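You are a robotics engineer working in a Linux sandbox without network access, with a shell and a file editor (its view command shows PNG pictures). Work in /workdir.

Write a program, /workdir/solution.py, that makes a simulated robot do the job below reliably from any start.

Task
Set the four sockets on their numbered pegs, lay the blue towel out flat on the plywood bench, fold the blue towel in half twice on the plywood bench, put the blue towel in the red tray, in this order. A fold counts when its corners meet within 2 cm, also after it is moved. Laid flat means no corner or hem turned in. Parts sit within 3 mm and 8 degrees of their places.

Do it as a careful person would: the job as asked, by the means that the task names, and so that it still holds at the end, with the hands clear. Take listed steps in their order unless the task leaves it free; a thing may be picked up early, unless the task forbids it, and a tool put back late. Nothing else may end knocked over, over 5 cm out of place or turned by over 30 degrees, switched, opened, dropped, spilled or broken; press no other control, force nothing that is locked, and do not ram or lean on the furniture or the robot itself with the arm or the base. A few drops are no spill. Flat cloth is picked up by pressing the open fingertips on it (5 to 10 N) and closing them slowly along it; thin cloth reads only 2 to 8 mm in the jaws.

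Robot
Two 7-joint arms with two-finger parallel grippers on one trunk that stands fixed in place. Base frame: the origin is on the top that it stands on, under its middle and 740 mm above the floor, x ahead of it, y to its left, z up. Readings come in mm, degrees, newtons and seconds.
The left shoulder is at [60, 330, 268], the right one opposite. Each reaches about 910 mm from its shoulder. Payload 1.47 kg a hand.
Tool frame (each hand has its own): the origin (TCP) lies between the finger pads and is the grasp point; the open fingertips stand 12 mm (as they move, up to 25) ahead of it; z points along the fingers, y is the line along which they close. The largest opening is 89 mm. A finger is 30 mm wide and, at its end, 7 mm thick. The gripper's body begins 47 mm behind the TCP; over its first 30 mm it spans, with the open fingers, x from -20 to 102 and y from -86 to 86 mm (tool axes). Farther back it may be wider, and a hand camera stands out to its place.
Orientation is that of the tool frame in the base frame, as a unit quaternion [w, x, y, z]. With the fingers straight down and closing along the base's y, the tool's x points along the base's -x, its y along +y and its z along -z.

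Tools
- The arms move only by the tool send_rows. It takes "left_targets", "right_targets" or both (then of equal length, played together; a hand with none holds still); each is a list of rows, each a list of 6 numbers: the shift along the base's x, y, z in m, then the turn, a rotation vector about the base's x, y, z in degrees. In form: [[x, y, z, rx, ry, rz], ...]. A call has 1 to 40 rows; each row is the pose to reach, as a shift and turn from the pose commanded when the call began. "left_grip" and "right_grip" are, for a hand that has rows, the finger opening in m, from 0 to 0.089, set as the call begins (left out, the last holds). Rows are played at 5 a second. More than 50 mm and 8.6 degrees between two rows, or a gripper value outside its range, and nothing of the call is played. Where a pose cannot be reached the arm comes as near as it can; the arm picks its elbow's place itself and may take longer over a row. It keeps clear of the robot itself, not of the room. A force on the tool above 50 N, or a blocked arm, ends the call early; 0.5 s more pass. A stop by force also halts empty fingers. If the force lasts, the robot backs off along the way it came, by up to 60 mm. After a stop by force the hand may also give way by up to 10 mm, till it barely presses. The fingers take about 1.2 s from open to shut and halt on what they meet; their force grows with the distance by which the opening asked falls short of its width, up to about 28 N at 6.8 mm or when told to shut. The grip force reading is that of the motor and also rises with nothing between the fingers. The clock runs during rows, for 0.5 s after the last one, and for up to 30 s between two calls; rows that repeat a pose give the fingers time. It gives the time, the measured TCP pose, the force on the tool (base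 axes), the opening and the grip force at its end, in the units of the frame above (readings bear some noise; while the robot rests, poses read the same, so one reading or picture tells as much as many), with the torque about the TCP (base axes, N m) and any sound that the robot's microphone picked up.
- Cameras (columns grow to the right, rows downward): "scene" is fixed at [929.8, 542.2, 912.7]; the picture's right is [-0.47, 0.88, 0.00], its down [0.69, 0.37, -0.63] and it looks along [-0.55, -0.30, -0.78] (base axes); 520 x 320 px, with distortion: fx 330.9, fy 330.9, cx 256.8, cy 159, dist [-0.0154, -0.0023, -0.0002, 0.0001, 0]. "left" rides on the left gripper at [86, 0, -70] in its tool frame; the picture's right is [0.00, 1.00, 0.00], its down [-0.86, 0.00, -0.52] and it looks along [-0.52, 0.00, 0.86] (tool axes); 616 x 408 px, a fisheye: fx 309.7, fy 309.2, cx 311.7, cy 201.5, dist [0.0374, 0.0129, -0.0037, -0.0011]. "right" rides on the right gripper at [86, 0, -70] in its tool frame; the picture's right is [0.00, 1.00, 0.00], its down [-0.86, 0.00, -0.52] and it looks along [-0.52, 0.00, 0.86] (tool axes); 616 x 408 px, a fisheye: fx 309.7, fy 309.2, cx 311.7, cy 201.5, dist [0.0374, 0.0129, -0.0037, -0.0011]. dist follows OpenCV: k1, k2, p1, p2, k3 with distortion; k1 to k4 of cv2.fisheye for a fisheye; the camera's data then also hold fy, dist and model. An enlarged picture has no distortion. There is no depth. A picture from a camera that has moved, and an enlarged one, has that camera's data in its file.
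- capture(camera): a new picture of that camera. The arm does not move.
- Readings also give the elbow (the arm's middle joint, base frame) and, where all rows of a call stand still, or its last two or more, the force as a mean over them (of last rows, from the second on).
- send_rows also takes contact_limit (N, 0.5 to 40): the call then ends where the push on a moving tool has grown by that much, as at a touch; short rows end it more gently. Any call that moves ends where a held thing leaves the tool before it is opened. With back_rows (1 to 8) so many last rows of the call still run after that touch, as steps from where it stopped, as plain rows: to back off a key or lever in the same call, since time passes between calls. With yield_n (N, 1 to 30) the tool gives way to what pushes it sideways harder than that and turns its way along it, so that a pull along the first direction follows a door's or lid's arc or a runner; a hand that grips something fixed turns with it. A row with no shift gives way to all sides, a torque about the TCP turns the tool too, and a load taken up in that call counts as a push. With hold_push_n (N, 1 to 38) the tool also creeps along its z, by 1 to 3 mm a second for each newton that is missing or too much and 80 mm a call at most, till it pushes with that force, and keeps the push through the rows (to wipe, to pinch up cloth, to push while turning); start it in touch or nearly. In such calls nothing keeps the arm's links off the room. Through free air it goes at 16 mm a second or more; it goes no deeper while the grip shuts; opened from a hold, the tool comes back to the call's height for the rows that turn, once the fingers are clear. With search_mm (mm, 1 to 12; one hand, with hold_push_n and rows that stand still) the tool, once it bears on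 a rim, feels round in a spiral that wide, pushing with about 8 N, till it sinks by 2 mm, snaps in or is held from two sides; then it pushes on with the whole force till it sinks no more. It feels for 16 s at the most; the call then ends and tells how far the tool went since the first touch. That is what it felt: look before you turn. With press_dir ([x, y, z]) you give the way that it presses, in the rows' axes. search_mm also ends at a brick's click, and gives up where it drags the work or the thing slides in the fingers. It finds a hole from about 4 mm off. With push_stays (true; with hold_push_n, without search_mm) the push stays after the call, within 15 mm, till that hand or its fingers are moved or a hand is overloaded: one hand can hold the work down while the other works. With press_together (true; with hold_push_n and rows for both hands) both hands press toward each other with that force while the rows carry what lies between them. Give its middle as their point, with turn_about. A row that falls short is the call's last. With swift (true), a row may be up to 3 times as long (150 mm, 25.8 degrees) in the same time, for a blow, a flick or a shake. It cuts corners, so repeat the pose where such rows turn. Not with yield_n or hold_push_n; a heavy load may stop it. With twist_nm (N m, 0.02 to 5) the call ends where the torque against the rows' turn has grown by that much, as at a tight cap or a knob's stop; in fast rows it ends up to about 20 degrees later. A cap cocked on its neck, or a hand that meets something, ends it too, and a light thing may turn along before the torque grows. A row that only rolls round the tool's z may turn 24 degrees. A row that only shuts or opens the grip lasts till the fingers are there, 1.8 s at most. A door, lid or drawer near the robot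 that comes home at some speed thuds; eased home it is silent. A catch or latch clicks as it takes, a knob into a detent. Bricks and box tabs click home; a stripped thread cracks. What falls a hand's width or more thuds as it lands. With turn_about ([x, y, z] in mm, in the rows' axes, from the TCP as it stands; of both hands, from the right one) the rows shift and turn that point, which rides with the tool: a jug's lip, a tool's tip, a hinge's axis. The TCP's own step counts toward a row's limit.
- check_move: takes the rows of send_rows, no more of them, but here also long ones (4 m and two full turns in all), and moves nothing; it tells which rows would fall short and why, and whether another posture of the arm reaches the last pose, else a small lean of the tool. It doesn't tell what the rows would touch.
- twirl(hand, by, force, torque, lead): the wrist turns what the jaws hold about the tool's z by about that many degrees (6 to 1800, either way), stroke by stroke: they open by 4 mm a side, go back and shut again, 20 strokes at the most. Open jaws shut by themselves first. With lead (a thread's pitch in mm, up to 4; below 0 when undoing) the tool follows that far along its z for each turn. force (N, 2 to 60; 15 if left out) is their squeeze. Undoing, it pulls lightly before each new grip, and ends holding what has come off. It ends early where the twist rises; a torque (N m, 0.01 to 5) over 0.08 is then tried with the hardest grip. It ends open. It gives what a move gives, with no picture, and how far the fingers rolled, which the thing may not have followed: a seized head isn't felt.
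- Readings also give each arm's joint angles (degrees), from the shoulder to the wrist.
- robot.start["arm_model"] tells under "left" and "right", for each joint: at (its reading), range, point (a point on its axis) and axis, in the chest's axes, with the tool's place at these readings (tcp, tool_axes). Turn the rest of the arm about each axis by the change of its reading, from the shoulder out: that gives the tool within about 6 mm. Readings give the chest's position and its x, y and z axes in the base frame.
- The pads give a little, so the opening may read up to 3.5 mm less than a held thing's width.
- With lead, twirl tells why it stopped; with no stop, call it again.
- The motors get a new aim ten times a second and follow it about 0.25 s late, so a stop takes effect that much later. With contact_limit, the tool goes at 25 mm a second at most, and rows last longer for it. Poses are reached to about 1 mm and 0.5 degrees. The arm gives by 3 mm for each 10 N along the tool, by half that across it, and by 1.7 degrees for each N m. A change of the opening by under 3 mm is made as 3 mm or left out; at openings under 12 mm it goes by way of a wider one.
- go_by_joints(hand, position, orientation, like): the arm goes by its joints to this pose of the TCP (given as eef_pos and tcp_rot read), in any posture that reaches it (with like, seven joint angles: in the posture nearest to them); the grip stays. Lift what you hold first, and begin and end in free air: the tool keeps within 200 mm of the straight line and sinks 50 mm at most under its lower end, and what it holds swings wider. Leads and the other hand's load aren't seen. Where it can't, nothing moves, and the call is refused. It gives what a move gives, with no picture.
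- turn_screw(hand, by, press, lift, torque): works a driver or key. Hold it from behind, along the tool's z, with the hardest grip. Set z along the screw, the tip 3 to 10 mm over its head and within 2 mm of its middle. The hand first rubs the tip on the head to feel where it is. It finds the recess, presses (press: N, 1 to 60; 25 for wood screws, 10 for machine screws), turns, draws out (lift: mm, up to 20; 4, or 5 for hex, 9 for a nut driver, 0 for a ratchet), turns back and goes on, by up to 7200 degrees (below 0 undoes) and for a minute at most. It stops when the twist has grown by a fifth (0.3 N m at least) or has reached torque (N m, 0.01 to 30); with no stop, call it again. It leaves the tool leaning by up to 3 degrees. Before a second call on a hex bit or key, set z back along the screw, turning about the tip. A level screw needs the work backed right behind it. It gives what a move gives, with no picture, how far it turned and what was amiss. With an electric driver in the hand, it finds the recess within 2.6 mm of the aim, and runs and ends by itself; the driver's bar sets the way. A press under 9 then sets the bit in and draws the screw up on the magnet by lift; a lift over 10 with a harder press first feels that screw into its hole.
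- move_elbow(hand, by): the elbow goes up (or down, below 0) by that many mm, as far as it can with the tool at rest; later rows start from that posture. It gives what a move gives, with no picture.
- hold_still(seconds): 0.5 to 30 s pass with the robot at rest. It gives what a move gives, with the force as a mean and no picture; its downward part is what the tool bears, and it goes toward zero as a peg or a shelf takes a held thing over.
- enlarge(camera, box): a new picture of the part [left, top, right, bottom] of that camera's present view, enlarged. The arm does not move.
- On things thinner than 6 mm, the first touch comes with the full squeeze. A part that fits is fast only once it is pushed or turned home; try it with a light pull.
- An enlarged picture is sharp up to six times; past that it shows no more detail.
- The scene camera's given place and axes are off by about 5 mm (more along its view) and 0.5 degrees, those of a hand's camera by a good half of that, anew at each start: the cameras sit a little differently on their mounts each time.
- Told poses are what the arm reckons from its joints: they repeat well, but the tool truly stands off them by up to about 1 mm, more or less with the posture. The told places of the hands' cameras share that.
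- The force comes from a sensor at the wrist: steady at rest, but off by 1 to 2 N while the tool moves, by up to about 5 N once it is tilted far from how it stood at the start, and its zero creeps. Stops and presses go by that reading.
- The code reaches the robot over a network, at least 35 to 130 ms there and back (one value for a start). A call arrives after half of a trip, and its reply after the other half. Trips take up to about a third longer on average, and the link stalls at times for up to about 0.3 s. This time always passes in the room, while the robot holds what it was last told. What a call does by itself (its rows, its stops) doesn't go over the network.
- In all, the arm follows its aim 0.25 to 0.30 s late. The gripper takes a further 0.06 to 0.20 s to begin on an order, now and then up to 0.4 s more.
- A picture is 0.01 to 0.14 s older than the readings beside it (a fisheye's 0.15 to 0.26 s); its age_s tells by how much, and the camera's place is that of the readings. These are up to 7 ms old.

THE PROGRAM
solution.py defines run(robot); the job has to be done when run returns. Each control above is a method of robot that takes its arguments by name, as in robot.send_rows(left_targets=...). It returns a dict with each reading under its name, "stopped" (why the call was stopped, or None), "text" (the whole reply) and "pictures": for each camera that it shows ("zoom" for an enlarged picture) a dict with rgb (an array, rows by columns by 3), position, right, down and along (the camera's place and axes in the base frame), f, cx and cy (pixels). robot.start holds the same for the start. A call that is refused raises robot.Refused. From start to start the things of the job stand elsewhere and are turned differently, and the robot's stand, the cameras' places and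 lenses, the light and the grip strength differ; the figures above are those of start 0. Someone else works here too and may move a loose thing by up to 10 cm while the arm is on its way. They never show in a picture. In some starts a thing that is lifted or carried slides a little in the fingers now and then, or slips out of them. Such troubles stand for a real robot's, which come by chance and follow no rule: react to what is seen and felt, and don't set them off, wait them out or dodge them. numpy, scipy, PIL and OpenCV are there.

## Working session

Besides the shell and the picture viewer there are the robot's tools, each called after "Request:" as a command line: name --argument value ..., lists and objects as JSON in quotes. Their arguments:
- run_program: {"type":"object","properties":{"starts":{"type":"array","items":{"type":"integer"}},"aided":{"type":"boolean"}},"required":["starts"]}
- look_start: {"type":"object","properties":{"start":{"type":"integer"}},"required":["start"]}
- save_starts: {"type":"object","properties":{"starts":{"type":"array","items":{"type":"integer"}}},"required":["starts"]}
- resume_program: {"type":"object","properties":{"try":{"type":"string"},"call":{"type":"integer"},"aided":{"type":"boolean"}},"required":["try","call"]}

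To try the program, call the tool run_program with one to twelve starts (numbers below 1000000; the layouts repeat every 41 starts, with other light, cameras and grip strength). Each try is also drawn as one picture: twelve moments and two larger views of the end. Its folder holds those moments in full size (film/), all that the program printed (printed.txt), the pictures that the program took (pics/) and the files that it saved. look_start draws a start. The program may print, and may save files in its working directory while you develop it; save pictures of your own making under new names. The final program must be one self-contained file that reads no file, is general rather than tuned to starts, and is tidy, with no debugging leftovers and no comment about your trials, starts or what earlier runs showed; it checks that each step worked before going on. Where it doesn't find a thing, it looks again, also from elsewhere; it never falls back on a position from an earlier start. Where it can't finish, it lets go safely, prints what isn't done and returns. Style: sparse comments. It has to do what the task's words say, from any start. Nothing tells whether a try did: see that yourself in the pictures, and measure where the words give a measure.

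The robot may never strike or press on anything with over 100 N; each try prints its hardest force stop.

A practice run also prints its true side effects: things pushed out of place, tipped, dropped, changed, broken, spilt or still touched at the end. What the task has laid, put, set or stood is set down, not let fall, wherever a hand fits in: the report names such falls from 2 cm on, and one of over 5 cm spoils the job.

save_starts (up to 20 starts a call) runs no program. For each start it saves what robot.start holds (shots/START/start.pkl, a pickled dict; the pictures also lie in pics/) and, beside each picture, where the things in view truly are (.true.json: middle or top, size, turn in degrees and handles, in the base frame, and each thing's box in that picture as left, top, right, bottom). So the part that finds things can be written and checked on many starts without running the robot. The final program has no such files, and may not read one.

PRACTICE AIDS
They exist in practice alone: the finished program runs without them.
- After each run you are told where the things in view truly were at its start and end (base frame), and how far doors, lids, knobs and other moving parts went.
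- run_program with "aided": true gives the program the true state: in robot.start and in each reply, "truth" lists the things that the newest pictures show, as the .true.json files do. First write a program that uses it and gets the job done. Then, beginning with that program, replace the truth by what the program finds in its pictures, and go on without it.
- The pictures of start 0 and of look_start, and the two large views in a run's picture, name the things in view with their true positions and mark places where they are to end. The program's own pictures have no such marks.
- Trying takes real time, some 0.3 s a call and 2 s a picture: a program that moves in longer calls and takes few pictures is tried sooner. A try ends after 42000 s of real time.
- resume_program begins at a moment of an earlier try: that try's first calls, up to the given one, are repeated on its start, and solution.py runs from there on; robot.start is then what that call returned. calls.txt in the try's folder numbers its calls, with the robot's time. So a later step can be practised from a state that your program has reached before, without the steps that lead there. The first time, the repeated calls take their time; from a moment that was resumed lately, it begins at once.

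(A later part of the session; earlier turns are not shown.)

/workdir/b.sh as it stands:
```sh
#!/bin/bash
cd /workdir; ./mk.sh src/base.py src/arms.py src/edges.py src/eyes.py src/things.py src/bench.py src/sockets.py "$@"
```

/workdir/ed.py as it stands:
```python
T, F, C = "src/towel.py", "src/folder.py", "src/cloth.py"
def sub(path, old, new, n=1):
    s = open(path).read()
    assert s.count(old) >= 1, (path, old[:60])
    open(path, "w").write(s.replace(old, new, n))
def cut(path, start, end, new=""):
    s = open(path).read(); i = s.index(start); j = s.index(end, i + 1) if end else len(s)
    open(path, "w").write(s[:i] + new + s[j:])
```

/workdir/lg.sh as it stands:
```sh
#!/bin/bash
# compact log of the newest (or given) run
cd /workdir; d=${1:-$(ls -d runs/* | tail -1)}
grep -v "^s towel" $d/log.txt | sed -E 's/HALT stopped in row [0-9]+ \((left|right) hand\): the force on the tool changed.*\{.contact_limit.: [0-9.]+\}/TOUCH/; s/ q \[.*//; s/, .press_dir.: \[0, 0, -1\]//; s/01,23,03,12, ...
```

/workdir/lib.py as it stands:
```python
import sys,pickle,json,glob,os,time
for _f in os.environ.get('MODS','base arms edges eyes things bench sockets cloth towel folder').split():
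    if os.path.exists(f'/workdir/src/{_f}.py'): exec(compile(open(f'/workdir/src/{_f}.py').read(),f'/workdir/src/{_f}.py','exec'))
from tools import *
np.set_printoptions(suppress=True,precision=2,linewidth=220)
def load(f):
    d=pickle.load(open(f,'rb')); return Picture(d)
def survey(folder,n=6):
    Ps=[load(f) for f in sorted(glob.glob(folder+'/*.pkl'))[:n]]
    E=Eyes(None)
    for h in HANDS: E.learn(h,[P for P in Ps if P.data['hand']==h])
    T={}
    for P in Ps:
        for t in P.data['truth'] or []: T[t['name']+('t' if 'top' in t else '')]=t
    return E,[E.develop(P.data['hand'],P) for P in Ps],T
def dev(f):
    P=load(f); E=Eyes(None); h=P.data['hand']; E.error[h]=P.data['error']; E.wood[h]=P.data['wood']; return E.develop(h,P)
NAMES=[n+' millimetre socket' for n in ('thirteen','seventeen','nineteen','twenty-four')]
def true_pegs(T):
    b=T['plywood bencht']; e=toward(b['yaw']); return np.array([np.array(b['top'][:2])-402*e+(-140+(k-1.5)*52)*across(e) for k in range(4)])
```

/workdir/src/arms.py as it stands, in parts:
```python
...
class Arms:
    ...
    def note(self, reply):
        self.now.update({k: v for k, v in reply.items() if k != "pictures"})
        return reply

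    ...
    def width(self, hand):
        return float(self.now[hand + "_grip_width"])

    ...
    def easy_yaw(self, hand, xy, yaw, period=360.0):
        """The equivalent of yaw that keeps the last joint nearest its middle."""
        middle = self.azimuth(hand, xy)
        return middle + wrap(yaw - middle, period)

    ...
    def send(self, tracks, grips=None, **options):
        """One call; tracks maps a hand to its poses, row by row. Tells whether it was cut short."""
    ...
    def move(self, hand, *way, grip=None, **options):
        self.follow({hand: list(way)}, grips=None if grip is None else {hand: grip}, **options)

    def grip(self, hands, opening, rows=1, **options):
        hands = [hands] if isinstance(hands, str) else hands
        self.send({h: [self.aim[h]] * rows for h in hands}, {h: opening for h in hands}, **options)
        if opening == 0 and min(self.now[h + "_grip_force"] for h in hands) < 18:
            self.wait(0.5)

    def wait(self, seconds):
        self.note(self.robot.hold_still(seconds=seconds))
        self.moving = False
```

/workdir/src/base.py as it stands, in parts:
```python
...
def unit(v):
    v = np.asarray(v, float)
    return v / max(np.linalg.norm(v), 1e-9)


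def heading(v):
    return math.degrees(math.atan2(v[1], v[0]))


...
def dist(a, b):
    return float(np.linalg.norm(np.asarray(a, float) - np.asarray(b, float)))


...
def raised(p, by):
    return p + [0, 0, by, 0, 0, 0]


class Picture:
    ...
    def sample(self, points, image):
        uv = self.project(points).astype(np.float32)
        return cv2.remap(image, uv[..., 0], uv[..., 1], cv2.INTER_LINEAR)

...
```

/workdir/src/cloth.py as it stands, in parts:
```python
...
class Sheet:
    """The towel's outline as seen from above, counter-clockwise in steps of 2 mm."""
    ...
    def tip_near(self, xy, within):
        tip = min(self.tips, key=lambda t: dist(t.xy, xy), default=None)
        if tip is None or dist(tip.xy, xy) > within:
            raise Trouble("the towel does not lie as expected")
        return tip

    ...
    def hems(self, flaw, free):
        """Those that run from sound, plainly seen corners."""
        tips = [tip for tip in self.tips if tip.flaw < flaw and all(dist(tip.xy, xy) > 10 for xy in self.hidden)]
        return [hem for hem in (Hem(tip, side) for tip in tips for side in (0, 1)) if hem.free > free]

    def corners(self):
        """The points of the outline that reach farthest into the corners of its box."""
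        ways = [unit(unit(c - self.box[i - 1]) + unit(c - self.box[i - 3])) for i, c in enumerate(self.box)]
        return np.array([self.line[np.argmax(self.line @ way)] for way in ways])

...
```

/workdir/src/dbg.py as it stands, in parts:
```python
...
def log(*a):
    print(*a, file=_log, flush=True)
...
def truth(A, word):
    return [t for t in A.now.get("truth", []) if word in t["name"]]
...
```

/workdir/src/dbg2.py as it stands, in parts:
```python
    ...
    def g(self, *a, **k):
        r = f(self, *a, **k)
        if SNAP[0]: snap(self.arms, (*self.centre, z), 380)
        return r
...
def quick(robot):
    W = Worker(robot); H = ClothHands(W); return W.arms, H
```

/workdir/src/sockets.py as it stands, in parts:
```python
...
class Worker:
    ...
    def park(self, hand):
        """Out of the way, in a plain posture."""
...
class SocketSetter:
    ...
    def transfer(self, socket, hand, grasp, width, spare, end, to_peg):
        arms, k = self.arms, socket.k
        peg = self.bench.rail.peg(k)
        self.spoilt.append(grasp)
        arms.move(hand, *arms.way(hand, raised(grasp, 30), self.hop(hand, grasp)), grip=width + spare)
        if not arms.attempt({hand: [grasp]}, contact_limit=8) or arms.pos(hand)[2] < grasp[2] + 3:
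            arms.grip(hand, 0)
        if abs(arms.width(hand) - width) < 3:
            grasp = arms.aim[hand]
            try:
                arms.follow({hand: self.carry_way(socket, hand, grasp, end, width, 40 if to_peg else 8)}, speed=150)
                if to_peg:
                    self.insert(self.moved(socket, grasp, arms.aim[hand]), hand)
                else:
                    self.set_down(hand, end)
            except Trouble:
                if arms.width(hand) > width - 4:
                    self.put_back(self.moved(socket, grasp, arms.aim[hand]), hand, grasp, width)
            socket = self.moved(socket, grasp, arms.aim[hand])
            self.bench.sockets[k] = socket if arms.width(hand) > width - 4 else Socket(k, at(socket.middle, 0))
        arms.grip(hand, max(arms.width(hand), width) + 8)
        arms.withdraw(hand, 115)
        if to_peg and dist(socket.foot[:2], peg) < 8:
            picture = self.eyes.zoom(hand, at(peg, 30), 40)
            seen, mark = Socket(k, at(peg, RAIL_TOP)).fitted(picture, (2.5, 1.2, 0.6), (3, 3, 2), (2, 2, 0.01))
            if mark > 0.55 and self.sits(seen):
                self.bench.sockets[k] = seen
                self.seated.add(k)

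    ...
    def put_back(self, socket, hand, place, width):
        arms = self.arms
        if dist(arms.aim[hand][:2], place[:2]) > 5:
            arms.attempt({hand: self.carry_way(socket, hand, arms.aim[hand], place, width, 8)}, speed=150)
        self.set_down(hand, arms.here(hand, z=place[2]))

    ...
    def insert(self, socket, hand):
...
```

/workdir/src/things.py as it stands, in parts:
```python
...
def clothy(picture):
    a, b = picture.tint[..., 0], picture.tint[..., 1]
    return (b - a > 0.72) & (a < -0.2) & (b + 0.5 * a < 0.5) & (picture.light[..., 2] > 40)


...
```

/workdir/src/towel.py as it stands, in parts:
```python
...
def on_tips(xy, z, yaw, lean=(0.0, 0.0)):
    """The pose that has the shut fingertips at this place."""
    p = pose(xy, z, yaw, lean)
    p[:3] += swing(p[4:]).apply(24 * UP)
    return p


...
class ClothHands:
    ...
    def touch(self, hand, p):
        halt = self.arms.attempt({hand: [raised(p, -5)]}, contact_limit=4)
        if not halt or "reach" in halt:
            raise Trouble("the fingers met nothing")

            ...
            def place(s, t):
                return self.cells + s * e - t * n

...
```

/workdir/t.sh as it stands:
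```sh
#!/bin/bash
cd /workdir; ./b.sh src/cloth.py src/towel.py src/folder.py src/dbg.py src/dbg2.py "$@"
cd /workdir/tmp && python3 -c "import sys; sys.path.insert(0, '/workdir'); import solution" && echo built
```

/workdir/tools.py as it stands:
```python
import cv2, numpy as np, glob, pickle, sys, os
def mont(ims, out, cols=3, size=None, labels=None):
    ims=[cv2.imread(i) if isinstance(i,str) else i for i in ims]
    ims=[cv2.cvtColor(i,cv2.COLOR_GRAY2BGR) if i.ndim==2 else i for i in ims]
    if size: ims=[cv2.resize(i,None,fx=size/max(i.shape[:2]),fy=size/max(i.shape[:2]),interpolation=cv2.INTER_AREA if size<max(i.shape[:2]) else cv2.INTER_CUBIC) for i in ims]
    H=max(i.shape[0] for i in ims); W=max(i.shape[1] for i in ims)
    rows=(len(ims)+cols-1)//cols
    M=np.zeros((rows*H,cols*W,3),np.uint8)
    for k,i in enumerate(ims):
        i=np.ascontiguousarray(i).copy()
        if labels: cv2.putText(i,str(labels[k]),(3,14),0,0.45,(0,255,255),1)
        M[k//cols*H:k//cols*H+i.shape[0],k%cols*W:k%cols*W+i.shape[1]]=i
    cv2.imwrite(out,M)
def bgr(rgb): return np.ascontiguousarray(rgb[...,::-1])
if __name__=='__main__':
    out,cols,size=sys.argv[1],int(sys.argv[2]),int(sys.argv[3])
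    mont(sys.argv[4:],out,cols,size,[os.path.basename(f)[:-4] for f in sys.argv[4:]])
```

View /workdir/tmp/m.png

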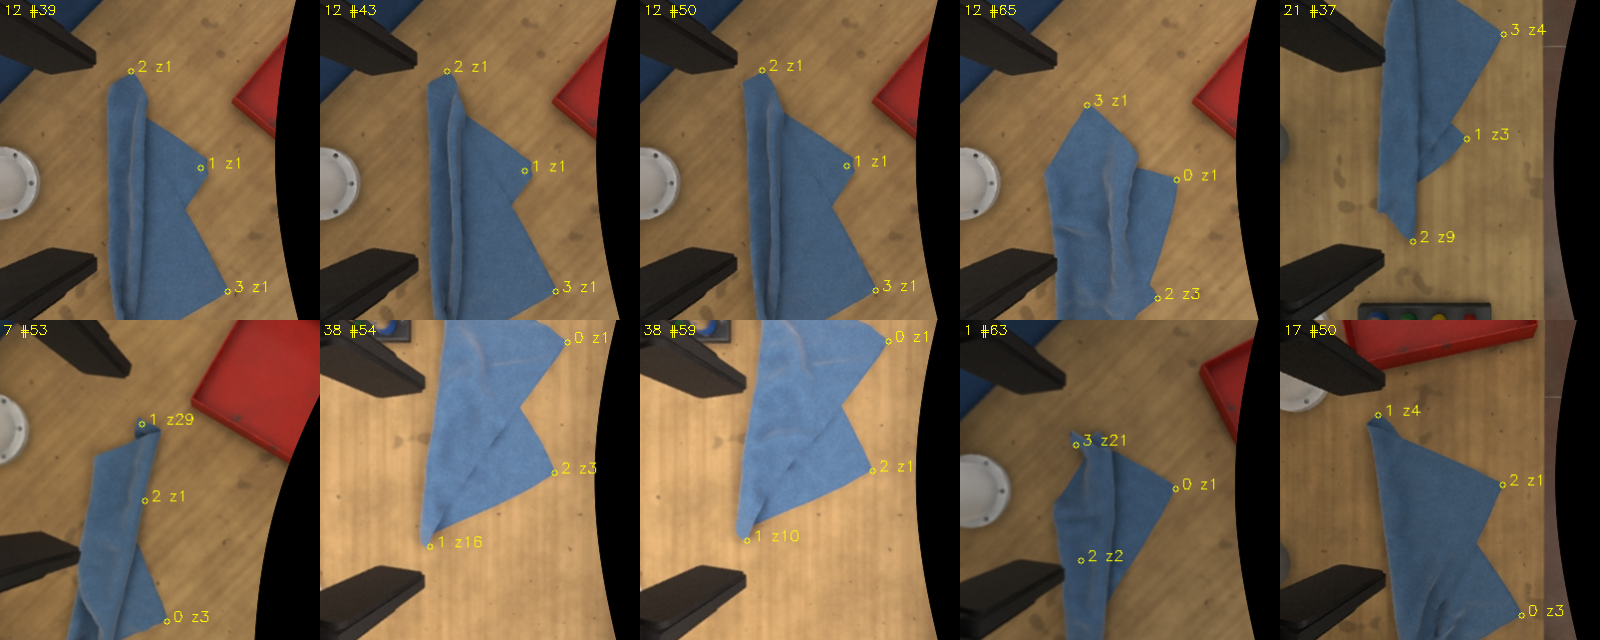

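```bash
cd /workdir && for s in 17 38 7 2; do echo == $s; TAIL=4000 W=150 ./lg.sh runs/087_start$s | grep -B6 "TROUBLE in \(spread\|take_peak\): the towel slipped" | sed -E 's/; the commanded pose is now the measured one//; s/HALT stopped in//' | grep -v "take ->\|^--" | cut -c1-135; done
```

```text
== 17
 {'right': 0, 'left': 0} {'hold_push_n': 7} l t 359.3 [462.5 135.8 26.1] [-43. 0. -0.] F [0.9 1. 7. ] w 2.0 3.4
  row 1 (left hand): the held thing left the tool {'contact_limit': 2.2} l t 365.0 [462.3 1
  row 1 (left hand): the held thing left the tool {'contact_limit': 2.2} r t 365.0 [ 410.8 
 {'contact_limit': 2.2} l t 366.1 [465.9 164.7 333.9] [-43. 0. -0.] F [ 0. 0.3 -0.2] w 0.8 0.0
 {'contact_limit': 2.2} r t 366.1 [ 411.8 -272.8 333.6] [39. 0. 0.] F [ 0.1 0. -0.1] w 2.5 5.7
[366.1 #46] TROUBLE in spread: the towel slipped
 TOUCH l t 438.3 [395. 139.7 330.8] [-70. 0. 0.] F [ 0.3 0.2 -0.3] w 1.7 26.3
 TOUCH r t 438.3 [ 255.2 -226.2 334.9] [-90. -0. -0.] F [0.2 0. 0. ] w 2.5 5.7
 TOUCH l t 439.5 [396.1 143.3 332. ] [-70. 0. 0.] F [ 0.3 0.4 -0.1] w 0.0 21.9
 TOUCH r t 439.5 [ 253.7 -231.1 334.9] [-90. -0. -0.] F [ 0.3 0. -0.1] w 2.5 5.1
 {'contact_limit': 2.2} l t 441.0 [405.7 161.1 332.7] [-70. 0. -0.] F [ 0.2 0.4 -0.3] w 0.0 21.3
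 {'contact_limit': 2.2} r t 441.0 [ 245.6 -249.2 333.3] [-90. 0. 0.] F [0.3 0.1 0. ] w 2.5 5.5
[441.0 #51] TROUBLE in take_peak: the towel slipped
 TOUCH l t 520.3 [405.4 131.8 330.1] [-78. -1. 0.] F [-0.3 -0.4 -0.1] w 2.0 3.2
 TOUCH r t 520.3 [ 253.5 -234.5 334.9] [-90. 0. -0.] F [0.5 0.8 0.1] w 2.5 5.1
 TOUCH l t 521.5 [407.3 134.2 330.9] [-78. -0. 0.] F [0.1 0.7 0.2] w 0.8 0.2
 TOUCH r t 521.5 [ 252.3 -238.5 335. ] [-90. 0. -0.] F [ 0.1 -0.1 -0.3] w 2.0 5.1
 {'contact_limit': 2.2} l t 522.9 [416. 149.6 334.1] [-78. 0. -0.] F [0.1 0.2 0.1] w 0.8 0.1
 {'contact_limit': 2.2} r t 522.9 [ 244.9 -254.1 333.5] [-90. 0. 0.] F [-0.1 -0.1 0. ] w 2.0 5.0
[522.9 #56] TROUBLE in take_peak: the towel slipped
== 38
 {'left': 36.0, 'right': 36.0} {'hold_push_n': 7} r t 324.9 [ 353.8 -367.6 26.3] [-40. 0. 0.] F [-2. 0.5 7. ] w 36.3 0.9
 {'left': 0, 'right': 0} {'hold_push_n': 7} l t 330.7 [346.6 26.5 26.3] [44. -0. 0.] F [-1.2 0.6 7. ] w 2.3 6.0
 {'left': 0, 'right': 0} {'hold_push_n': 7} r t 330.7 [ 354.5 -368.4 26.5] [-40. 0. 0.] F [-1.6 -0.3 8.3] w 1.6 0.4
 {'contact_limit': 2.2} l t 336.6 [344.9 49.7 331.3] [44. 0. -0.] F [-0.1 0.2 -0.4] w 2.3 6.6
 {'contact_limit': 2.2} r t 336.6 [ 353.2 -390.1 331.8] [-40. 0. -0.] F [-0.1 0.4 0.1] w 0.0 23.1
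[336.6 #44] TROUBLE in spread: the towel slipped
== 7
 {'right': 0, 'left': 0} {'hold_push_n': 7} l t 396.5 [367.7 329.1 26.7] [37. 0. 0.] F [ 2. -2.6 6.9] w 2.5 24.6
 TOUCH l t 402.1 [363.9 331.4 329.2] [37. -1. 0.] F [-0.5 0.4 -0.3] w 2.5 24.8
 TOUCH r t 402.1 [550.1 61.9 328.7] [74. 7. 6.] F [ 0.5 -0.8 0. ] w 2.1 0.0
 {'contact_limit': 2.2} l t 405.0 [333.1 378.2 335. ] [37. 0. 0.] F [-0.5 0.5 -0.3] w 2.5 25.0
 {'contact_limit': 2.2} r t 405.0 [585.9 17.7 333.6] [73. 5. 3.] F [ 0.1 -0.6 0.4] w 0.0 19.9
[405.0 #44] TROUBLE in spread: the towel slipped
== 2
 {'right': 0} {'hold_push_n': 7} r t 601.0 [476.5 -89.1 25.8] [82. 0. -0.] F [-0.3 -0.9 6.3] w 2.8 4.2
 TOUCH l t 607.3 [332.3 277.5 334.9] [90. -0. 0.] F [0.2 0.9 0.6] w 2.0 27.5
 TOUCH r t 607.3 [ 481.5 -107.9 330.6] [82. 0. 0.] F [ 0. -0.3 0.2] w 0.0 12.3
 {'contact_limit': 2.2} l t 609.3 [328.3 289.5 334.3] [90. 0. -0.] F [0.3 0.7 0.7] w 2.0 27.6
 {'contact_limit': 2.2} r t 609.3 [ 489.9 -120.2 334.2] [82. 0. 0.] F [-0.1 0. 0.1] w 0.0 22.9
[609.3 #59] TROUBLE in take_peak: the towel slipped
```

```bash
cd /workdir && cat > tmp/gf.py <<'E'
import sys,re,glob
for d in sorted(sum((glob.glob(f'runs/{a}*') for a in sys.argv[1:]),[])):
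    cur={}; out=[]; prev={'l':89,'r':89}; on=False
    for l in open(d+'/log.txt'):
        on=on or 'STEP' in l
        m=re.search(r' ([lr]) t ([\d.]+) .* w ([\d.]+) ([\d.]+) q',l)
        if not m or not on: continue
        h,t,w,f=m.groups(); g=re.search(r"'%s': ([\d.]+)"%{'l':'left','r':'right'}[h],l)
        if g and float(g.group(1))==0:
            cur[h]=[f"{h}{prev[h]:.0f}{'p' if 'hold_push' in l else ''}:{w}/{float(f):.0f}"]; out.append(cur[h])
        elif g: cur.pop(h,None); prev[h]=float(g.group(1))
        elif h in cur and len(cur[h])<2: cur[h].append(f"{w}/{float(f):.0f}")
    print(d[14:],' '.join('>'.join(o) for o in out))
E
python3 tmp/gf.py 087
```

```text
0 l50:5.9/21 r89:1.6/28>1.6/28 l89:1.9/28>1.6/28 l36p:2.7/7>2.7/7 r50:0.0/23 r50p:4.1/28 l89:1.6/28>1.6/28 r89:2.7/13>2.7/12 r36p:3.2/5>3.2/5 l36p:2.4/6>2.4/6 r36p:1.6/27>1.1/28
1 l50:4.0/4 r89:2.1/26>2.1/25 l89:2.1/28>2.1/28 l36p:2.5/28>2.5/28 r50:0.0/20 r50p:2.1/28 l89:2.1/25>2.1/25 r89:2.1/27>2.1/27 r36p:1.1/28 r44p:2.9/10>2.5/9 l50:0.0/20 l50p:3.6/28 r89:1.5/28>1.5/28 l89:2.1/28>2.1/28 l36p:0.0/22 l44p:2.9/9>2.5/8
12 l50:3.2/3 r89:2.0/9>2.0/9 l89:1.6/28>1.6/28 l89:2.0/28>2.0/28 l89:1.6/28>1.6/28 l50:0.0/22 l50p:2.3/27 r89:2.0/28>1.6/28 l89:1.6/28>1.6/28 l36p:2.0/28>2.0/28
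13 l50:1.6/26 r89:2.0/26>1.6/26 l89:1.6/26>1.6/25 l36p:2.7/7>2.3/6 r36p:2.3/6>2.3/6 l36p:2.3/26>2.3/26 r36p:2.0/26>2.0/26 l36p:2.3/26>2.3/26 l36p:2.7/3>1.6/26 r36p:1.6/26>1.6/26 l36p:2.3/26>2.3/26 r36p:2.3/26>2.3/26
17 l50:2.0/27 r89:2.0/27>2.0/27 l89:1.7/27>1.7/27 r89:1.7/26>1.7/27 r36p:2.8/7>2.8/7 r36p:2.5/5>2.5/5 l36p:2.0/3>0.8/0 l89:2.0/27>1.7/27 l36p:2.0/27>1.7/26 l89:2.0/27>2.0/27 l36p:2.5/5>2.0/3
2 r50:2.5/8 l89:2.0/28>1.5/28 r89:2.0/28>2.0/27 r36p:3.5/4>2.5/28 r50:0.0/21 r50p:4.0/28 l89:1.5/28>1.5/28 r89:1.5/28>1.5/28 r36p:2.8/6>2.8/6 r50:0.0/22 r50p:2.0/10 l89:2.0/28>2.0/28 r89:2.0/28>2.0/28 r36p:2.8/4>0.0/12 r89:1.5/28>1.5/28 r36p:2.0/28>2.0/28
21 r50:2.4/10 l89:2.0/24>1.5/24 r89:2.0/24>1.5/24 r89:2.0/24>1.5/24 r36p:2.9/8>2.9/8 r89:2.0/23>2.0/24 r36p:2.9/8>2.9/8 r36p:2.9/6>2.9/5 l36p:0.0/20 l44p:4.0/4>2.4/24
26 l50:1.9/5 r89:1.9/28>1.6/28 l89:2.4/28>2.4/28 l36p:2.4/28>2.4/28 r50:0.0/23 r50p:4.9/5 l89:1.9/28>1.6/28 r89:1.9/28>1.6/28 r36p:4.1/4>2.4/28 l50:0.0/20 l50p:2.4/11 r89:1.9/28>1.9/28 l89:1.9/28>1.9/28 l36p:1.9/28>1.9/28
3 r50:1.9/5 l89:1.9/28>1.9/28 r89:1.5/28>1.5/28 r36p:2.2/28>2.2/28 l36p:1.9/28>1.9/28 r36p:1.1/28 r44p:1.9/7>1.9/8 l36p:0.0/22 r36p:2.2/7>2.2/8 l44p:3.0/6>2.2/6 l36p:2.2/8>2.2/8 r36p:0.0/1 r44p:3.0/7>3.0/7
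38 r50:2.3/10 l89:2.1/28>1.6/28 r89:2.1/28>2.1/28 r36p:2.1/28>2.1/28 l36p:2.3/6>2.3/7 r36p:1.6/0>0.0/23 r89:2.1/28>2.1/28 r36p:3.2/4>2.1/28 r89:2.1/25>2.1/25 r36p:2.3/6>2.3/5
6 
7 l50:3.6/3 r89:1.5/24>1.5/25 l89:2.1/25>2.1/24 l36p:4.0/4>2.5/25 r36p:3.6/4>2.1/0 l36p:2.5/25>2.5/25 r89:2.1/25>2.1/25 l89:2.1/25>2.1/24
```

```bash
cd /workdir && cat > exp/g1.py <<'E'
def run(robot):
    A, H = quick(robot)
    A.note(robot.capture(camera="scene"))
    C = corners(A); mid = np.array(truth(A, "towel")[0]["middle"][:2])
    hand = "right"
    H.worker.park("left")
    inward = unit(mid - C[3, :2]); xy = C[3, :2] + 36 * inward
    p = on_tips(xy, 0, A.easy_yaw(hand, xy, heading(inward) + 90, 180))
    A.move(hand, raised(p, 150), raised(p, 30), grip=36)
    def s(): return f"{A.width(hand)}/{A.now[hand + '_grip_force']}"
    for i in range(8):
        A.move(hand, raised(p, 16), grip=36 + 2 * (i % 2)); H.touch(hand, p)
        A.send({hand: [A.aim[hand]] * 3}, {hand: 36 + 2 * (i % 2)}, hold_push_n=7, press_dir=[0, 0, -1])
        t = A.now["t"]
        A.send({hand: [A.aim[hand]] * 2}, {hand: 0}, hold_push_n=7, press_dir=[0, 0, -1]); out = [round(A.now["t"] - t, 1), s()]
        if i % 2:
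            A.wait(0.5); out += ["wait", s()]
            A.send({hand: [A.aim[hand]]}); out += ["row", s()]
        t = A.now["t"]
        A.send({hand: [A.aim[hand]]}, {hand: 0}); out += ["shut", s(), round(A.now["t"] - t, 1)]
        if A.now[hand + '_grip_force'] < 18:
            A.send({hand: [A.aim[hand]]}, {hand: 0}); out += ["shut", s()]
        A.move(hand, raised(A.aim[hand], 10)); out += ["up", s()]
        if A.now[hand + '_grip_force'] < 18:
            A.send({hand: [A.aim[hand]]}, {hand: 0}); out += ["shut", s()]
        if A.now[hand + '_grip_force'] < 18:
            A.send({hand: [A.aim[hand]]}, {hand: 4}); out += ["4", s()]
            A.send({hand: [A.aim[hand]]}, {hand: 0}); out += ["shut", s()]
        print(*out)
        A.move(hand, raised(A.aim[hand], -10))
        A.send({hand: [raised(A.aim[hand], -1)] * 4}, {hand: 40})
E
./t.sh exp/g1.py
```

```text
built
```

Request:
run_program --starts '[0,3,17]' --aided true

```text
start 0: the program crashed; ended at 0 s after 1 calls; force stops 0; side effects: none; picture: runs/088_start0/film.png
truly, at the start (base frame, mm): thirteen millimetre socket middle [221.0, 5.0, 19.0], turned 171.0 degrees; seventeen millimetre socket middle [188.0, -43.0, 19.0], turned -121.0 degrees; nineteen millimetre socket middle [294.0, -32.0, 19.0], turned 137.0 degrees; twenty-four millimetre socket middle [128.0, 136.0, 19.0], turned -59.0 degrees; blue towel middle [443.0, 139.0, 16.0], its own corners [[408.0, 83.0, 1.0], [549.0, 162.0, 1.0], [514.0, 208.0, 23.0], [303.0, 75.0, 1.0]], 28% lying open; plywood bench top [318.0, 247.0, 0.0], turned 45.0 degrees; red tray top [542.0, 450.0, 4.0], turned 56.0 degrees; red tray middle [542.0, 450.0, 15.0], turned 56.0 degrees
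truly, at the end (base frame, mm): thirteen millimetre socket middle [221.0, 5.0, 19.0], turned 171.0 degrees; seventeen millimetre socket middle [188.0, -43.0, 19.0], turned -121.0 degrees; nineteen millimetre socket middle [294.0, -32.0, 19.0], turned 137.0 degrees; twenty-four millimetre socket middle [128.0, 136.0, 19.0], turned -59.0 degrees; blue towel middle [443.0, 139.0, 16.0], its own corners [[408.0, 83.0, 1.0], [549.0, 162.0, 1.0], [514.0, 208.0, 23.0], [303.0, 75.0, 1.0]], 28% lying open; plywood bench top [318.0, 247.0, 0.0], turned 45.0 degrees; red tray top [542.0, 450.0, 4.0], turned 56.0 degrees; red tray middle [542.0, 450.0, 15.0], turned 56.0 degrees
Traceback (most recent call last):
  File "solution.py", line 2374, in run
    C = corners(A); mid = np.array(truth(A, "towel")[0]["middle"][:2])
                                   ~~~~~~~~~~~~~~~~~~~~^^^^^^^^^^
KeyError: 'middle'

start 3: the program crashed; ended at 0 s after 1 calls; force stops 0; side effects: none; picture: runs/088_start3/film.png
truly, at the start (base frame, mm): thirteen millimetre socket middle [334.0, -87.0, 19.0], turned -30.0 degrees; seventeen millimetre socket middle [231.0, 64.0, 19.0], turned 93.0 degrees; nineteen millimetre socket middle [351.0, 40.0, 19.0], turned 35.0 degrees; twenty-four millimetre socket middle [140.0, -26.0, 19.0], turned 165.0 degrees; blue towel middle [390.0, 137.0, 18.0], its own corners [[348.0, 77.0, 3.0], [497.0, 156.0, 1.0], [451.0, 201.0, 21.0], [238.0, 85.0, 1.0]], 24% lying open; plywood bench top [318.0, 247.0, 0.0], turned 45.0 degrees; red tray top [616.0, 393.0, 4.0], turned 26.0 degrees; red tray middle [616.0, 393.0, 15.0], turned 26.0 degrees
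truly, at the end (base frame, mm): thirteen millimetre socket middle [334.0, -87.0, 19.0], turned -30.0 degrees; seventeen millimetre socket middle [231.0, 64.0, 19.0], turned 93.0 degrees; nineteen millimetre socket middle [351.0, 40.0, 19.0], turned 35.0 degrees; twenty-four millimetre socket middle [140.0, -26.0, 19.0], turned 165.0 degrees; blue towel middle [390.0, 137.0, 18.0], its own corners [[348.0, 77.0, 3.0], [497.0, 156.0, 1.0], [451.0, 201.0, 21.0], [238.0, 85.0, 1.0]], 24% lying open; plywood bench top [318.0, 247.0, 0.0], turned 45.0 degrees; red tray top [616.0, 393.0, 4.0], turned 26.0 degrees; red tray middle [616.0, 393.0, 15.0], turned 26.0 degrees
Traceback (most recent call last):
  File "solution.py", line 2374, in run
    C = corners(A); mid = np.array(truth(A, "towel")[0]["middle"][:2])
                                   ~~~~~~~~~~~~~~~~~~~~^^^^^^^^^^
KeyError: 'middle'

start 17: the program crashed; ended at 0 s after 1 calls; force stops 0; side effects: none; picture: runs/088_start17/film.png
truly, at the start (base frame, mm): thirteen millimetre socket middle [343.0, -196.0, 19.0], turned -128.0 degrees; seventeen millimetre socket middle [368.0, -134.0, 19.0], turned 174.0 degrees; nineteen millimetre socket middle [84.0, -220.0, 19.0], turned 65.0 degrees; twenty-four millimetre socket middle [267.0, -134.0, 19.0], turned -107.0 degrees; blue towel middle [312.0, 106.0, 16.0], its own corners [[297.0, 49.0, 1.0], [398.0, 173.0, 1.0], [345.0, 195.0, 23.0], [218.0, 18.0, 1.0]], 24% lying open; plywood bench top [150.0, 100.0, 0.0], turned 90.0 degrees; red tray top [301.0, 484.0, 4.0], turned 102.0 degrees
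truly, at the end (base frame, mm): thirteen millimetre socket middle [343.0, -196.0, 19.0], turned -128.0 degrees; seventeen millimetre socket middle [368.0, -134.0, 19.0], turned 174.0 degrees; nineteen millimetre socket middle [84.0, -220.0, 19.0], turned 65.0 degrees; twenty-four millimetre socket middle [267.0, -134.0, 19.0], turned -107.0 degrees; blue towel middle [312.0, 106.0, 16.0], its own corners [[297.0, 49.0, 1.0], [398.0, 173.0, 1.0], [345.0, 195.0, 23.0], [218.0, 18.0, 1.0]], 24% lying open; plywood bench top [150.0, 100.0, 0.0], turned 90.0 degrees; red tray top [301.0, 484.0, 4.0], turned 102.0 degrees
Traceback (most recent call last):
  File "solution.py", line 2374, in run
    C = corners(A); mid = np.array(truth(A, "towel")[0]["middle"][:2])
                                   ~~~~~~~~~~~~~~~~~~~~^^^^^^^^^^
KeyError: 'middle'
```

```bash
cd /workdir && sed -i 's/mid = np.array(truth(A, "towel")\[0\]\["middle"\]\[:2\])/mid = C[:, :2].mean(0)/; s/C\[3, :2\]/C[1, :2]/g; s/hand = "right"/hand = "left"/; s/park("left")/park("right")/' exp/g1.py && ./t.sh exp/g1.py
```

```text
built
```

Request:
run_program --starts '[0,3,17]' --aided true

```text
start 0: the program ran to its end; ended at 107 s after 78 calls; force stops 0; side effects: shop towel is still touched; picture: runs/089_start0/film.png
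truly, at the start (base frame, mm): thirteen millimetre socket middle [221.0, 5.0, 19.0], turned 171.0 degrees; seventeen millimetre socket middle [188.0, -43.0, 19.0], turned -121.0 degrees; nineteen millimetre socket middle [294.0, -32.0, 19.0], turned 137.0 degrees; twenty-four millimetre socket middle [128.0, 136.0, 19.0], turned -59.0 degrees; blue towel middle [443.0, 139.0, 16.0], its own corners [[408.0, 83.0, 1.0], [549.0, 162.0, 1.0], [514.0, 208.0, 23.0], [303.0, 75.0, 1.0]], 28% lying open; plywood bench top [318.0, 247.0, 0.0], turned 45.0 degrees; red tray top [542.0, 450.0, 4.0], turned 56.0 degrees; red tray middle [542.0, 450.0, 15.0], turned 56.0 degrees
truly, at the end (base frame, mm): thirteen millimetre socket middle [221.0, 5.0, 19.0], turned 171.0 degrees; seventeen millimetre socket middle [188.0, -43.0, 19.0], turned -121.0 degrees; nineteen millimetre socket middle [294.0, -32.0, 19.0], turned 137.0 degrees; twenty-four millimetre socket middle [128.0, 136.0, 19.0], turned -59.0 degrees; blue towel middle [444.0, 117.0, 12.0], its own corners [[409.0, 60.0, 1.0], [541.0, 158.0, 2.0], [499.0, 194.0, 31.0], [314.0, 61.0, 1.0]], 28% lying open; plywood bench top [318.0, 247.0, 0.0], turned 45.0 degrees; red tray top [542.0, 450.0, 4.0], turned 56.0 degrees; red tray middle [542.0, 450.0, 15.0], turned 56.0 degrees
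2.6 3.5/28.0 shut 3.5/28.5 0.8 up 3.5/27.9
2.4 4.1/27.9 wait 4.1/28.3 row 4.1/27.6 shut 4.1/27.9 0.8 up 4.1/27.8
2.6 4.1/27.9 shut 4.1/28.2 0.8 up 4.1/27.8
2.8 4.3/27.9 wait 4.3/27.4 row 4.3/27.8 shut 4.3/27.9 0.8 up 4.3/28.2
2.2 4.1/27.7 shut 4.1/28.1 0.8 up 4.1/27.8
2.6 4.3/28.3 wait 4.3/27.7 row 4.3/27.7 shut 4.3/28.1 0.8 up 4.1/28.1
2.2 5.1/16.2 shut 5.1/16.8 0.8 shut 5.1/16.4 up 4.1/28.1
2.6 4.3/28.0 wait 4.3/27.7 row 4.3/27.5 shut 4.3/27.8 0.8 up 4.3/27.6

start 3: the program ran to its end; ended at 111 s after 81 calls; force stops 0; side effects: shop towel is still touched; picture: runs/089_start3/film.png
truly, at the start (base frame, mm): thirteen millimetre socket middle [334.0, -87.0, 19.0], turned -30.0 degrees; seventeen millimetre socket middle [231.0, 64.0, 19.0], turned 93.0 degrees; nineteen millimetre socket middle [351.0, 40.0, 19.0], turned 35.0 degrees; twenty-four millimetre socket middle [140.0, -26.0, 19.0], turned 165.0 degrees; blue towel middle [390.0, 137.0, 18.0], its own corners [[348.0, 77.0, 3.0], [497.0, 156.0, 1.0], [451.0, 201.0, 21.0], [238.0, 85.0, 1.0]], 24% lying open; plywood bench top [318.0, 247.0, 0.0], turned 45.0 degrees; red tray top [616.0, 393.0, 4.0], turned 26.0 degrees; red tray middle [616.0, 393.0, 15.0], turned 26.0 degrees
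truly, at the end (base frame, mm): thirteen millimetre socket middle [334.0, -87.0, 19.0], turned -30.0 degrees; seventeen millimetre socket middle [231.0, 64.0, 19.0], turned 93.0 degrees; nineteen millimetre socket middle [351.0, 40.0, 19.0], turned 35.0 degrees; twenty-four millimetre socket middle [140.0, -26.0, 19.0], turned 165.0 degrees; blue towel middle [387.0, 130.0, 13.0], its own corners [[334.0, 72.0, 1.0], [497.0, 169.0, 1.0], [457.0, 185.0, 20.0], [245.0, 101.0, 1.0]], 25% lying open; plywood bench top [318.0, 247.0, 0.0], turned 45.0 degrees; red tray top [616.0, 393.0, 4.0], turned 26.0 degrees; red tray middle [616.0, 393.0, 15.0], turned 26.0 degrees
2.1 5.9/20.6 shut 5.9/20.3 0.9 up 4.8/17.1 shut 4.8/16.7 4 5.5/6.7 shut 4.4/27.7
2.2 5.9/20.0 wait 5.9/20.2 row 5.9/20.2 shut 5.9/20.5 0.9 up 4.8/17.5 shut 4.8/18.0
2.4 8.9/27.2 shut 8.9/27.0 0.9 up 8.5/25.3
1.8 8.5/26.4 wait 8.5/26.5 row 8.5/27.2 shut 8.5/26.1 0.9 up 8.5/25.8
2.6 8.9/26.5 shut 8.9/26.3 0.9 up 8.5/26.1
2.5 4.8/27.9 wait 4.8/27.7 row 4.8/28.2 shut 4.8/27.8 0.8 up 4.8/28.1
1.6 4.4/28.3 shut 4.4/28.3 0.9 up 4.4/28.1
2.2 4.4/27.3 wait 4.4/27.8 row 4.4/28.2 shut 4.4/27.5 0.9 up 4.4/28.1

start 17: the program ran to its end; ended at 121 s after 84 calls; force stops 0; side effects: shop towel is still touched; picture: runs/089_start17/film.png
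truly, at the start (base frame, mm): thirteen millimetre socket middle [343.0, -196.0, 19.0], turned -128.0 degrees; seventeen millimetre socket middle [368.0, -134.0, 19.0], turned 174.0 degrees; nineteen millimetre socket middle [84.0, -220.0, 19.0], turned 65.0 degrees; twenty-four millimetre socket middle [267.0, -134.0, 19.0], turned -107.0 degrees; blue towel middle [312.0, 106.0, 16.0], its own corners [[297.0, 49.0, 1.0], [398.0, 173.0, 1.0], [345.0, 195.0, 23.0], [218.0, 18.0, 1.0]], 24% lying open; plywood bench top [150.0, 100.0, 0.0], turned 90.0 degrees; red tray top [301.0, 484.0, 4.0], turned 102.0 degrees
truly, at the end (base frame, mm): thirteen millimetre socket middle [343.0, -196.0, 19.0], turned -128.0 degrees; seventeen millimetre socket middle [368.0, -134.0, 19.0], turned 174.0 degrees; nineteen millimetre socket middle [84.0, -220.0, 19.0], turned 65.0 degrees; twenty-four millimetre socket middle [267.0, -134.0, 19.0], turned -107.0 degrees; blue towel middle [322.0, 98.0, 12.0], its own corners [[310.0, 42.0, 1.0], [409.0, 223.0, 2.0], [349.0, 186.0, 22.0], [228.0, -9.0, 1.0]], 28% lying open; plywood bench top [150.0, 100.0, 0.0], turned 90.0 degrees; red tray top [301.0, 484.0, 4.0], turned 102.0 degrees; red tray middle [301.0, 484.0, 15.0], turned 102.0 degrees
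2.4 4.5/26.8 shut 4.5/27.9 0.9 up 3.6/26.7
2.1 8.4/26.8 wait 8.4/26.7 row 8.4/26.3 shut 8.4/26.7 0.9 up 3.6/26.8
2.1 4.5/16.4 shut 4.5/16.9 0.8 shut 4.5/17.2 up 4.5/17.2 shut 4.5/16.8 4 5.6/5.2 shut 3.9/26.7
5.9 5.3/6.7 wait 5.3/6.4 row 5.3/6.3 shut 5.3/6.1 0.9 shut 5.3/6.2 up 4.8/5.0 shut 4.8/5.0 4 4.8/5.4 shut 4.8/5.1
1.8 7.6/19.9 shut 7.6/19.1 0.9 up 7.3/18.1
2.6 3.9/27.3 wait 3.9/27.0 row 3.9/26.6 shut 3.9/26.9 0.9 up 3.9/26.7
2.5 4.5/27.0 shut 4.5/26.9 0.9 up 4.5/27.0
2.5 4.5/27.0 wait 4.5/27.2 row 4.5/27.1 shut 4.5/27.3 0.9 up 4.5/27.0
```

```bash
cd /workdir && python3 - <<'E'
from ed import *
sub("src/arms.py", '''        if opening == 0 and min(self.now[h + "_grip_force"] for h in hands) < 18:
            self.wait(0.5)
''', '''        for _ in range(2 * (opening == 0)):
            # The gripper leaves out a last step of under 3 mm, and with it the full squeeze.
            weak = [h for h in hands if self.now[h + "_grip_force"] < 14]
            for width in (6.5, 0) if weak else ():
                self.send({h: [self.aim[h]] for h in weak}, {h: width for h in weak})
''')
sub("src/sockets.py", "40 if to_peg else 8)}, speed=150)", "40 if to_peg else 8)}, speed=75)")
sub("src/sockets.py", "place, width, 8)}, speed=150)", "place, width, 8)}, speed=75)")
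E
cat > tmp/ly.py <<'E'
import sys,re,os; sys.path.insert(0,'/workdir')
from lib import *
lab=dict(zip("0:34 0:47 1:34 1:50 1:63 12:65 13:37 17:42 2:34 2:45 2:63 21:41 21:49 26:40 26:50 26:63 3:41 38:40 38:54 38:59 7:39 21:37".split(),"bGbbbGGGbbbbGbbbGGbbGb"))
def shade(hem,picture,sheet):
    ts=np.arange(hem.free+6,hem.free+90,1.5); off=np.arange(-20,21,1.0)
    pts=np.dstack([hem.tip.xy+ts[:,None,None]*hem.along+off[None,:,None]*hem.inside,np.full((len(ts),len(off)),3.0)])
    g=np.log(picture.sample(pts,picture.rgb.astype(np.float32).sum(2))+1)
    ok=picture.sample(pts,cv2.erode(clothy(picture).astype(np.uint8),np.ones((3,3))).astype(np.float32))>0.99
    g=ndimage.gaussian_filter(g,(3,1.3))
    v=np.minimum(g[:,:-14],g[:,14:])-g[:,7:-7]; v2=(g[:,:-14]+g[:,14:])/2-g[:,7:-7]; o=ok[:,:-14]&ok[:,14:]
    v2=np.clip(v2,-0.06,0.06)*o
    return 1000*v2.mean(0)
for d in sorted(glob.glob('runs/087*')):
    s=d.split('start')[1]; L=open(d+'/log.txt').read()
    for n in re.findall(r'#(\d+) cpu[\d.]+\] peek',L):
        P=dev(glob.glob(f'{d}/{int(n):03d}_*.pkl')[0])
        class B:
            wall=top=None
            def lookup(self,m,p): return np.ones(p.shape[:-1],bool) if p.shape[-1]==2 else np.zeros(p.shape[:-1],bool)
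        S=Sheet(B(),[P],P.data['tcp'][:2],half=300,step=1.0)
        H=S.hems(14,25); pairs=[]
        for a,b in itertools.combinations(H,2):
            if a.tip is not b.tip and dist(a.place(a.free,0),b.place(b.free,0))<30 and a.along@b.along>-0.8: pairs.append(sorted((a,b),key=lambda h:dist(h.tip.xy,P.data['tcp'][:2])))
        print(s,n,lab.get(f'{s}:{n}','?'),end=' ')
        for a,b in pairs:
            x,y=shade(a,P,S),shade(b,P,S); print(f"free {a.free:.0f} {b.free:.0f} flaw {a.tip.flaw:.0f} {b.tip.flaw:.0f} own {x[7:20].max():.0f}@{x[7:20].argmax()-6} other {y[7:20].max():.0f}@{y[7:20].argmax()-6}",end='')
        print()
E
python3 tmp/ly.py
```

```text
0 34 b free 97 131 flaw 4 4 own 9@1 other 21@-1
0 47 G free 139 135 flaw 4 3 own 28@-3 other 1@-6
1 34 b free 91 144 flaw 3 4 own 9@5 other 53@-2
1 50 b free 93 150 flaw 4 3 own 6@-1 other 49@-6
1 63 b 
12 39 ? 
12 43 ? free 79 167 flaw 14 3 own 7@5 other 43@-1
12 50 ? 
12 65 G 
13 37 G free 135 109 flaw 3 4 own 35@-3 other 8@-1
17 42 G free 151 113 flaw 4 4 own 26@-1 other 4@5
17 50 ? free 109 144 flaw 2 3 own 32@2 other 5@-1
17 55 ? free 105 138 flaw 3 3 own 12@6 other 27@-1
2 34 b free 93 145 flaw 3 3 own 6@-6 other 46@-2
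2 45 b free 97 146 flaw 3 4 own 9@-5 other 35@-1
2 58 ? free 89 143 flaw 3 5 own 4@2 other 35@-2
2 63 b free 99 147 flaw 4 4 own 8@0 other 44@-4
21 37 b 
21 41 b free 59 162 flaw 3 4 own -0@6 other 40@2
21 49 G 
26 40 b free 109 95 flaw 2 7 own -2@2 other 17@0
26 50 b free 109 133 flaw 3 4 own 6@4 other 46@-4
26 63 b free 93 140 flaw 4 2 own 7@0 other 49@-4
3 41 G 
38 40 G free 149 91 flaw 3 4 own 32@-4 other 2@-6
38 54 b free 127 137 flaw 3 4 own 5@-6 other 50@-2
38 59 b free 121 136 flaw 3 3 own 1@-4 other 51@-1
7 39 G free 149 83 flaw 3 4 own 34@-4 other 8@4
7 53 ? 
```

```bash
cd /workdir && cat > tmp/fl.py <<'E'
import sys,re,os; sys.path.insert(0,'/workdir')
from lib import *
class B:
    wall=top=None
    def lookup(self,m,p): return np.ones(p.shape[:-1],bool) if p.shape[-1]==2 else (p[...,0]>642)&WALL
for d in sorted(sum((glob.glob(f'runs/{a}*') for a in sys.argv[1:]),[])):
    s=d.split('start')[1]; L=open(d+'/log.txt').read(); WALL=int(s)%41 in (2,38)
    for n in re.findall(r'#(\d+)\] LOOK Sheet\(area (?:9|10)',L):
        P=dev(glob.glob(f'{d}/{int(n):03d}_*.pkl')[0]); t=[t for t in P.data['truth'] if 'towel' in t['name']][0]; C=np.array(t['own_corners'])
        S=Sheet(B(),[P],C.mean(0)[:2])
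        if len(S.hidden): continue
        c=S.corners(); c=c[[np.argmin(np.linalg.norm(c-q[:2],axis=1)) for q in C]]
        print(d[5:],n,t['lies_open'],f"{S.area/1314:.0f}",'flaw',[round(S.tip_near(q,99).flaw) for q in c],'ang',[round(S.tip_near(q,99).angle) for q in c],'err',[round(dist(a,b[:2])) for a,b in zip(c,C)],'sides',[round(dist(c[i],c[(i+1)%4])) for i in range(4)],[round(dist(C[i],C[(i+1)%4])) for i in range(4)],'rim',round(max(abs(cv2.pointPolygonTest(c.astype(np.float32),tuple(map(float,q)),True)) for q in S.line)))
E
python3 tmp/fl.py 087 071 065
```

```text
065_start1 44 0.96 96 flaw [8, 3, 5, 7] ang [94, 92, 96, 89] err [9, 6, 3, 3] sides [405, 283, 442, 279] [399, 290, 442, 281] rim 11
065_start1 47 0.95 95 flaw [5, 3, 10, 9] ang [96, 93, 98, 87] err [6, 8, 9, 5] sides [442, 275, 410, 280] [451, 285, 402, 279] rim 10
065_start1 50 0.97 96 flaw [8, 5, 7, 7] ang [95, 95, 95, 91] err [7, 6, 3, 4] sides [408, 286, 441, 278] [404, 292, 441, 280] rim 11
065_start1 53 0.96 96 flaw [5, 4, 11, 8] ang [95, 93, 111, 89] err [6, 6, 8, 4] sides [439, 272, 409, 283] [448, 282, 401, 282] rim 14
065_start1 56 0.95 95 flaw [8, 15, 4, 7] ang [109, 106, 93, 89] err [19, 5, 4, 5] sides [394, 274, 438, 288] [384, 276, 443, 274] rim 18
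065_start12 36 0.9 92 flaw [8, 5, 6, 13] ang [83, 100, 100, 110] err [6, 7, 2, 12] sides [435, 280, 414, 243] [433, 286, 404, 244] rim 25
065_start12 39 0.94 94 flaw [15, 9, 5, 7] ang [102, 110, 93, 107] err [15, 9, 2, 11] sides [374, 287, 447, 267] [368, 283, 438, 254] rim 21
065_start12 42 0.95 95 flaw [4, 9, 6, 13] ang [93, 118, 98, 110] err [6, 19, 0, 34] sides [418, 288, 384, 288] [408, 273, 382, 262] rim 24
065_start12 45 0.93 94 flaw [6, 14, 3, 13] ang [98, 111, 95, 115] err [4, 31, 1, 4] sides [376, 282, 438, 273] [352, 270, 436, 280] rim 22
065_start12 48 0.94 95 flaw [4, 11, 4, 10] ang [95, 114, 94, 108] err [5, 23, 1, 33] sides [413, 288, 386, 287] [401, 269, 378, 263] rim 26Traceback (most recent call last):
  File "/workdir/tmp/fl.py", line 13, in <module>
    print(d[5:],n,t['lies_open'],f"{S.area/1314:.0f}",'flaw',[round(S.tip_near(q,99).flaw) for q in c],'ang',[round(S.tip_near(q,99).angle) for q in c],'err',[round(dist(a,b[:2])) for a,b in zip(c,C)],'sides',[round(dist(c[i],c[(i+1)%4])) for i in range(4)],[round(dist(C[i],C[(i+1)%4])) for i in range(4)],'rim',round(max(abs(cv2.pointPolygonTest(c.astype(np.float32),tuple(map(float,q)),True)) for q in S.line)))
                                                                    ~~~~~~~~~~^^^^^^
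  File "/workdir/src/cloth.py", line 87, in tip_near
    raise Trouble("the towel does not lie as expected")
lib.Trouble: the towel does not lie as expected
```

```bash
cd /workdir && sed -i 's/q,99)/q,999)/g' tmp/fl.py && python3 tmp/fl.py 087 071
```

```text
071_start1 9 0.96 96 flaw [7, 3, 6, 8] ang [96, 92, 96, 89] err [8, 6, 5, 1] sides [404, 283, 439, 282] [399, 290, 442, 281] rim 13
071_start1 16 1.0 100 flaw [4, 4, 3, 7] ang [92, 97, 90, 92] err [7, 8, 5, 4] sides [446, 287, 442, 282] [455, 295, 446, 282] rim 10
087_start13 39 0.98 97 flaw [5, 4, 3, 5] ang [91, 93, 91, 96] err [6, 6, 5, 6] sides [440, 288, 443, 276] [448, 297, 451, 282] rim 8
087_start13 42 1.0 99 flaw [4, 4, 4, 4] ang [95, 95, 88, 96] err [4, 4, 7, 5] sides [447, 290, 448, 276] [455, 296, 455, 281] rim 7
087_start13 45 0.95 95 flaw [11, 4, 3, 5] ang [81, 94, 89, 95] err [4, 4, 6, 6] sides [432, 288, 446, 263] [438, 295, 455, 268] rim 15
087_start13 48 0.99 99 flaw [4, 4, 4, 6] ang [99, 96, 93, 101] err [7, 5, 6, 6] sides [442, 276, 444, 282] [451, 283, 454, 289] rim 9
087_start17 44 0.97 97 flaw [5, 4, 8, 5] ang [88, 98, 85, 94] err [9, 6, 2, 5] sides [445, 263, 443, 286] [453, 269, 450, 293] rim 10
087_start21 51 0.96 96 flaw [6, 5, 4, 5] ang [86, 100, 86, 96] err [2, 1, 6, 6] sides [439, 287, 445, 276] [438, 292, 452, 282] rim 9
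087_start3 43 0.97 96 flaw [7, 3, 3, 5] ang [86, 95, 87, 94] err [7, 9, 5, 3] sides [440, 286, 440, 279] [449, 294, 448, 286] rim 6
087_start3 46 0.96 96 flaw [6, 5, 9, 4] ang [89, 94, 82, 96] err [7, 9, 6, 3] sides [446, 258, 442, 285] [453, 262, 450, 291] rim 16
087_start3 49 0.97 97 flaw [9, 3, 5, 4] ang [96, 94, 95, 95] err [6, 9, 6, 3] sides [442, 280, 445, 263] [452, 287, 453, 269] rim 13
087_start38 42 0.96 96 flaw [7, 6, 4, 4] ang [85, 84, 90, 93] err [5, 2, 7, 6] sides [441, 290, 446, 264] [448, 296, 456, 269] rim 10
087_start7 41 0.96 96 flaw [7, 15, 5, 6] ang [83, 121, 86, 94] err [5, 7, 7, 5] sides [436, 272, 442, 274] [446, 279, 448, 282] rim 12
087_start7 42 0.96 95 flaw [7, 14, 3, 4] ang [83, 119, 87, 94] err [5, 6, 7, 8] sides [435, 274, 441, 275] [446, 279, 448, 282] rim 11
```

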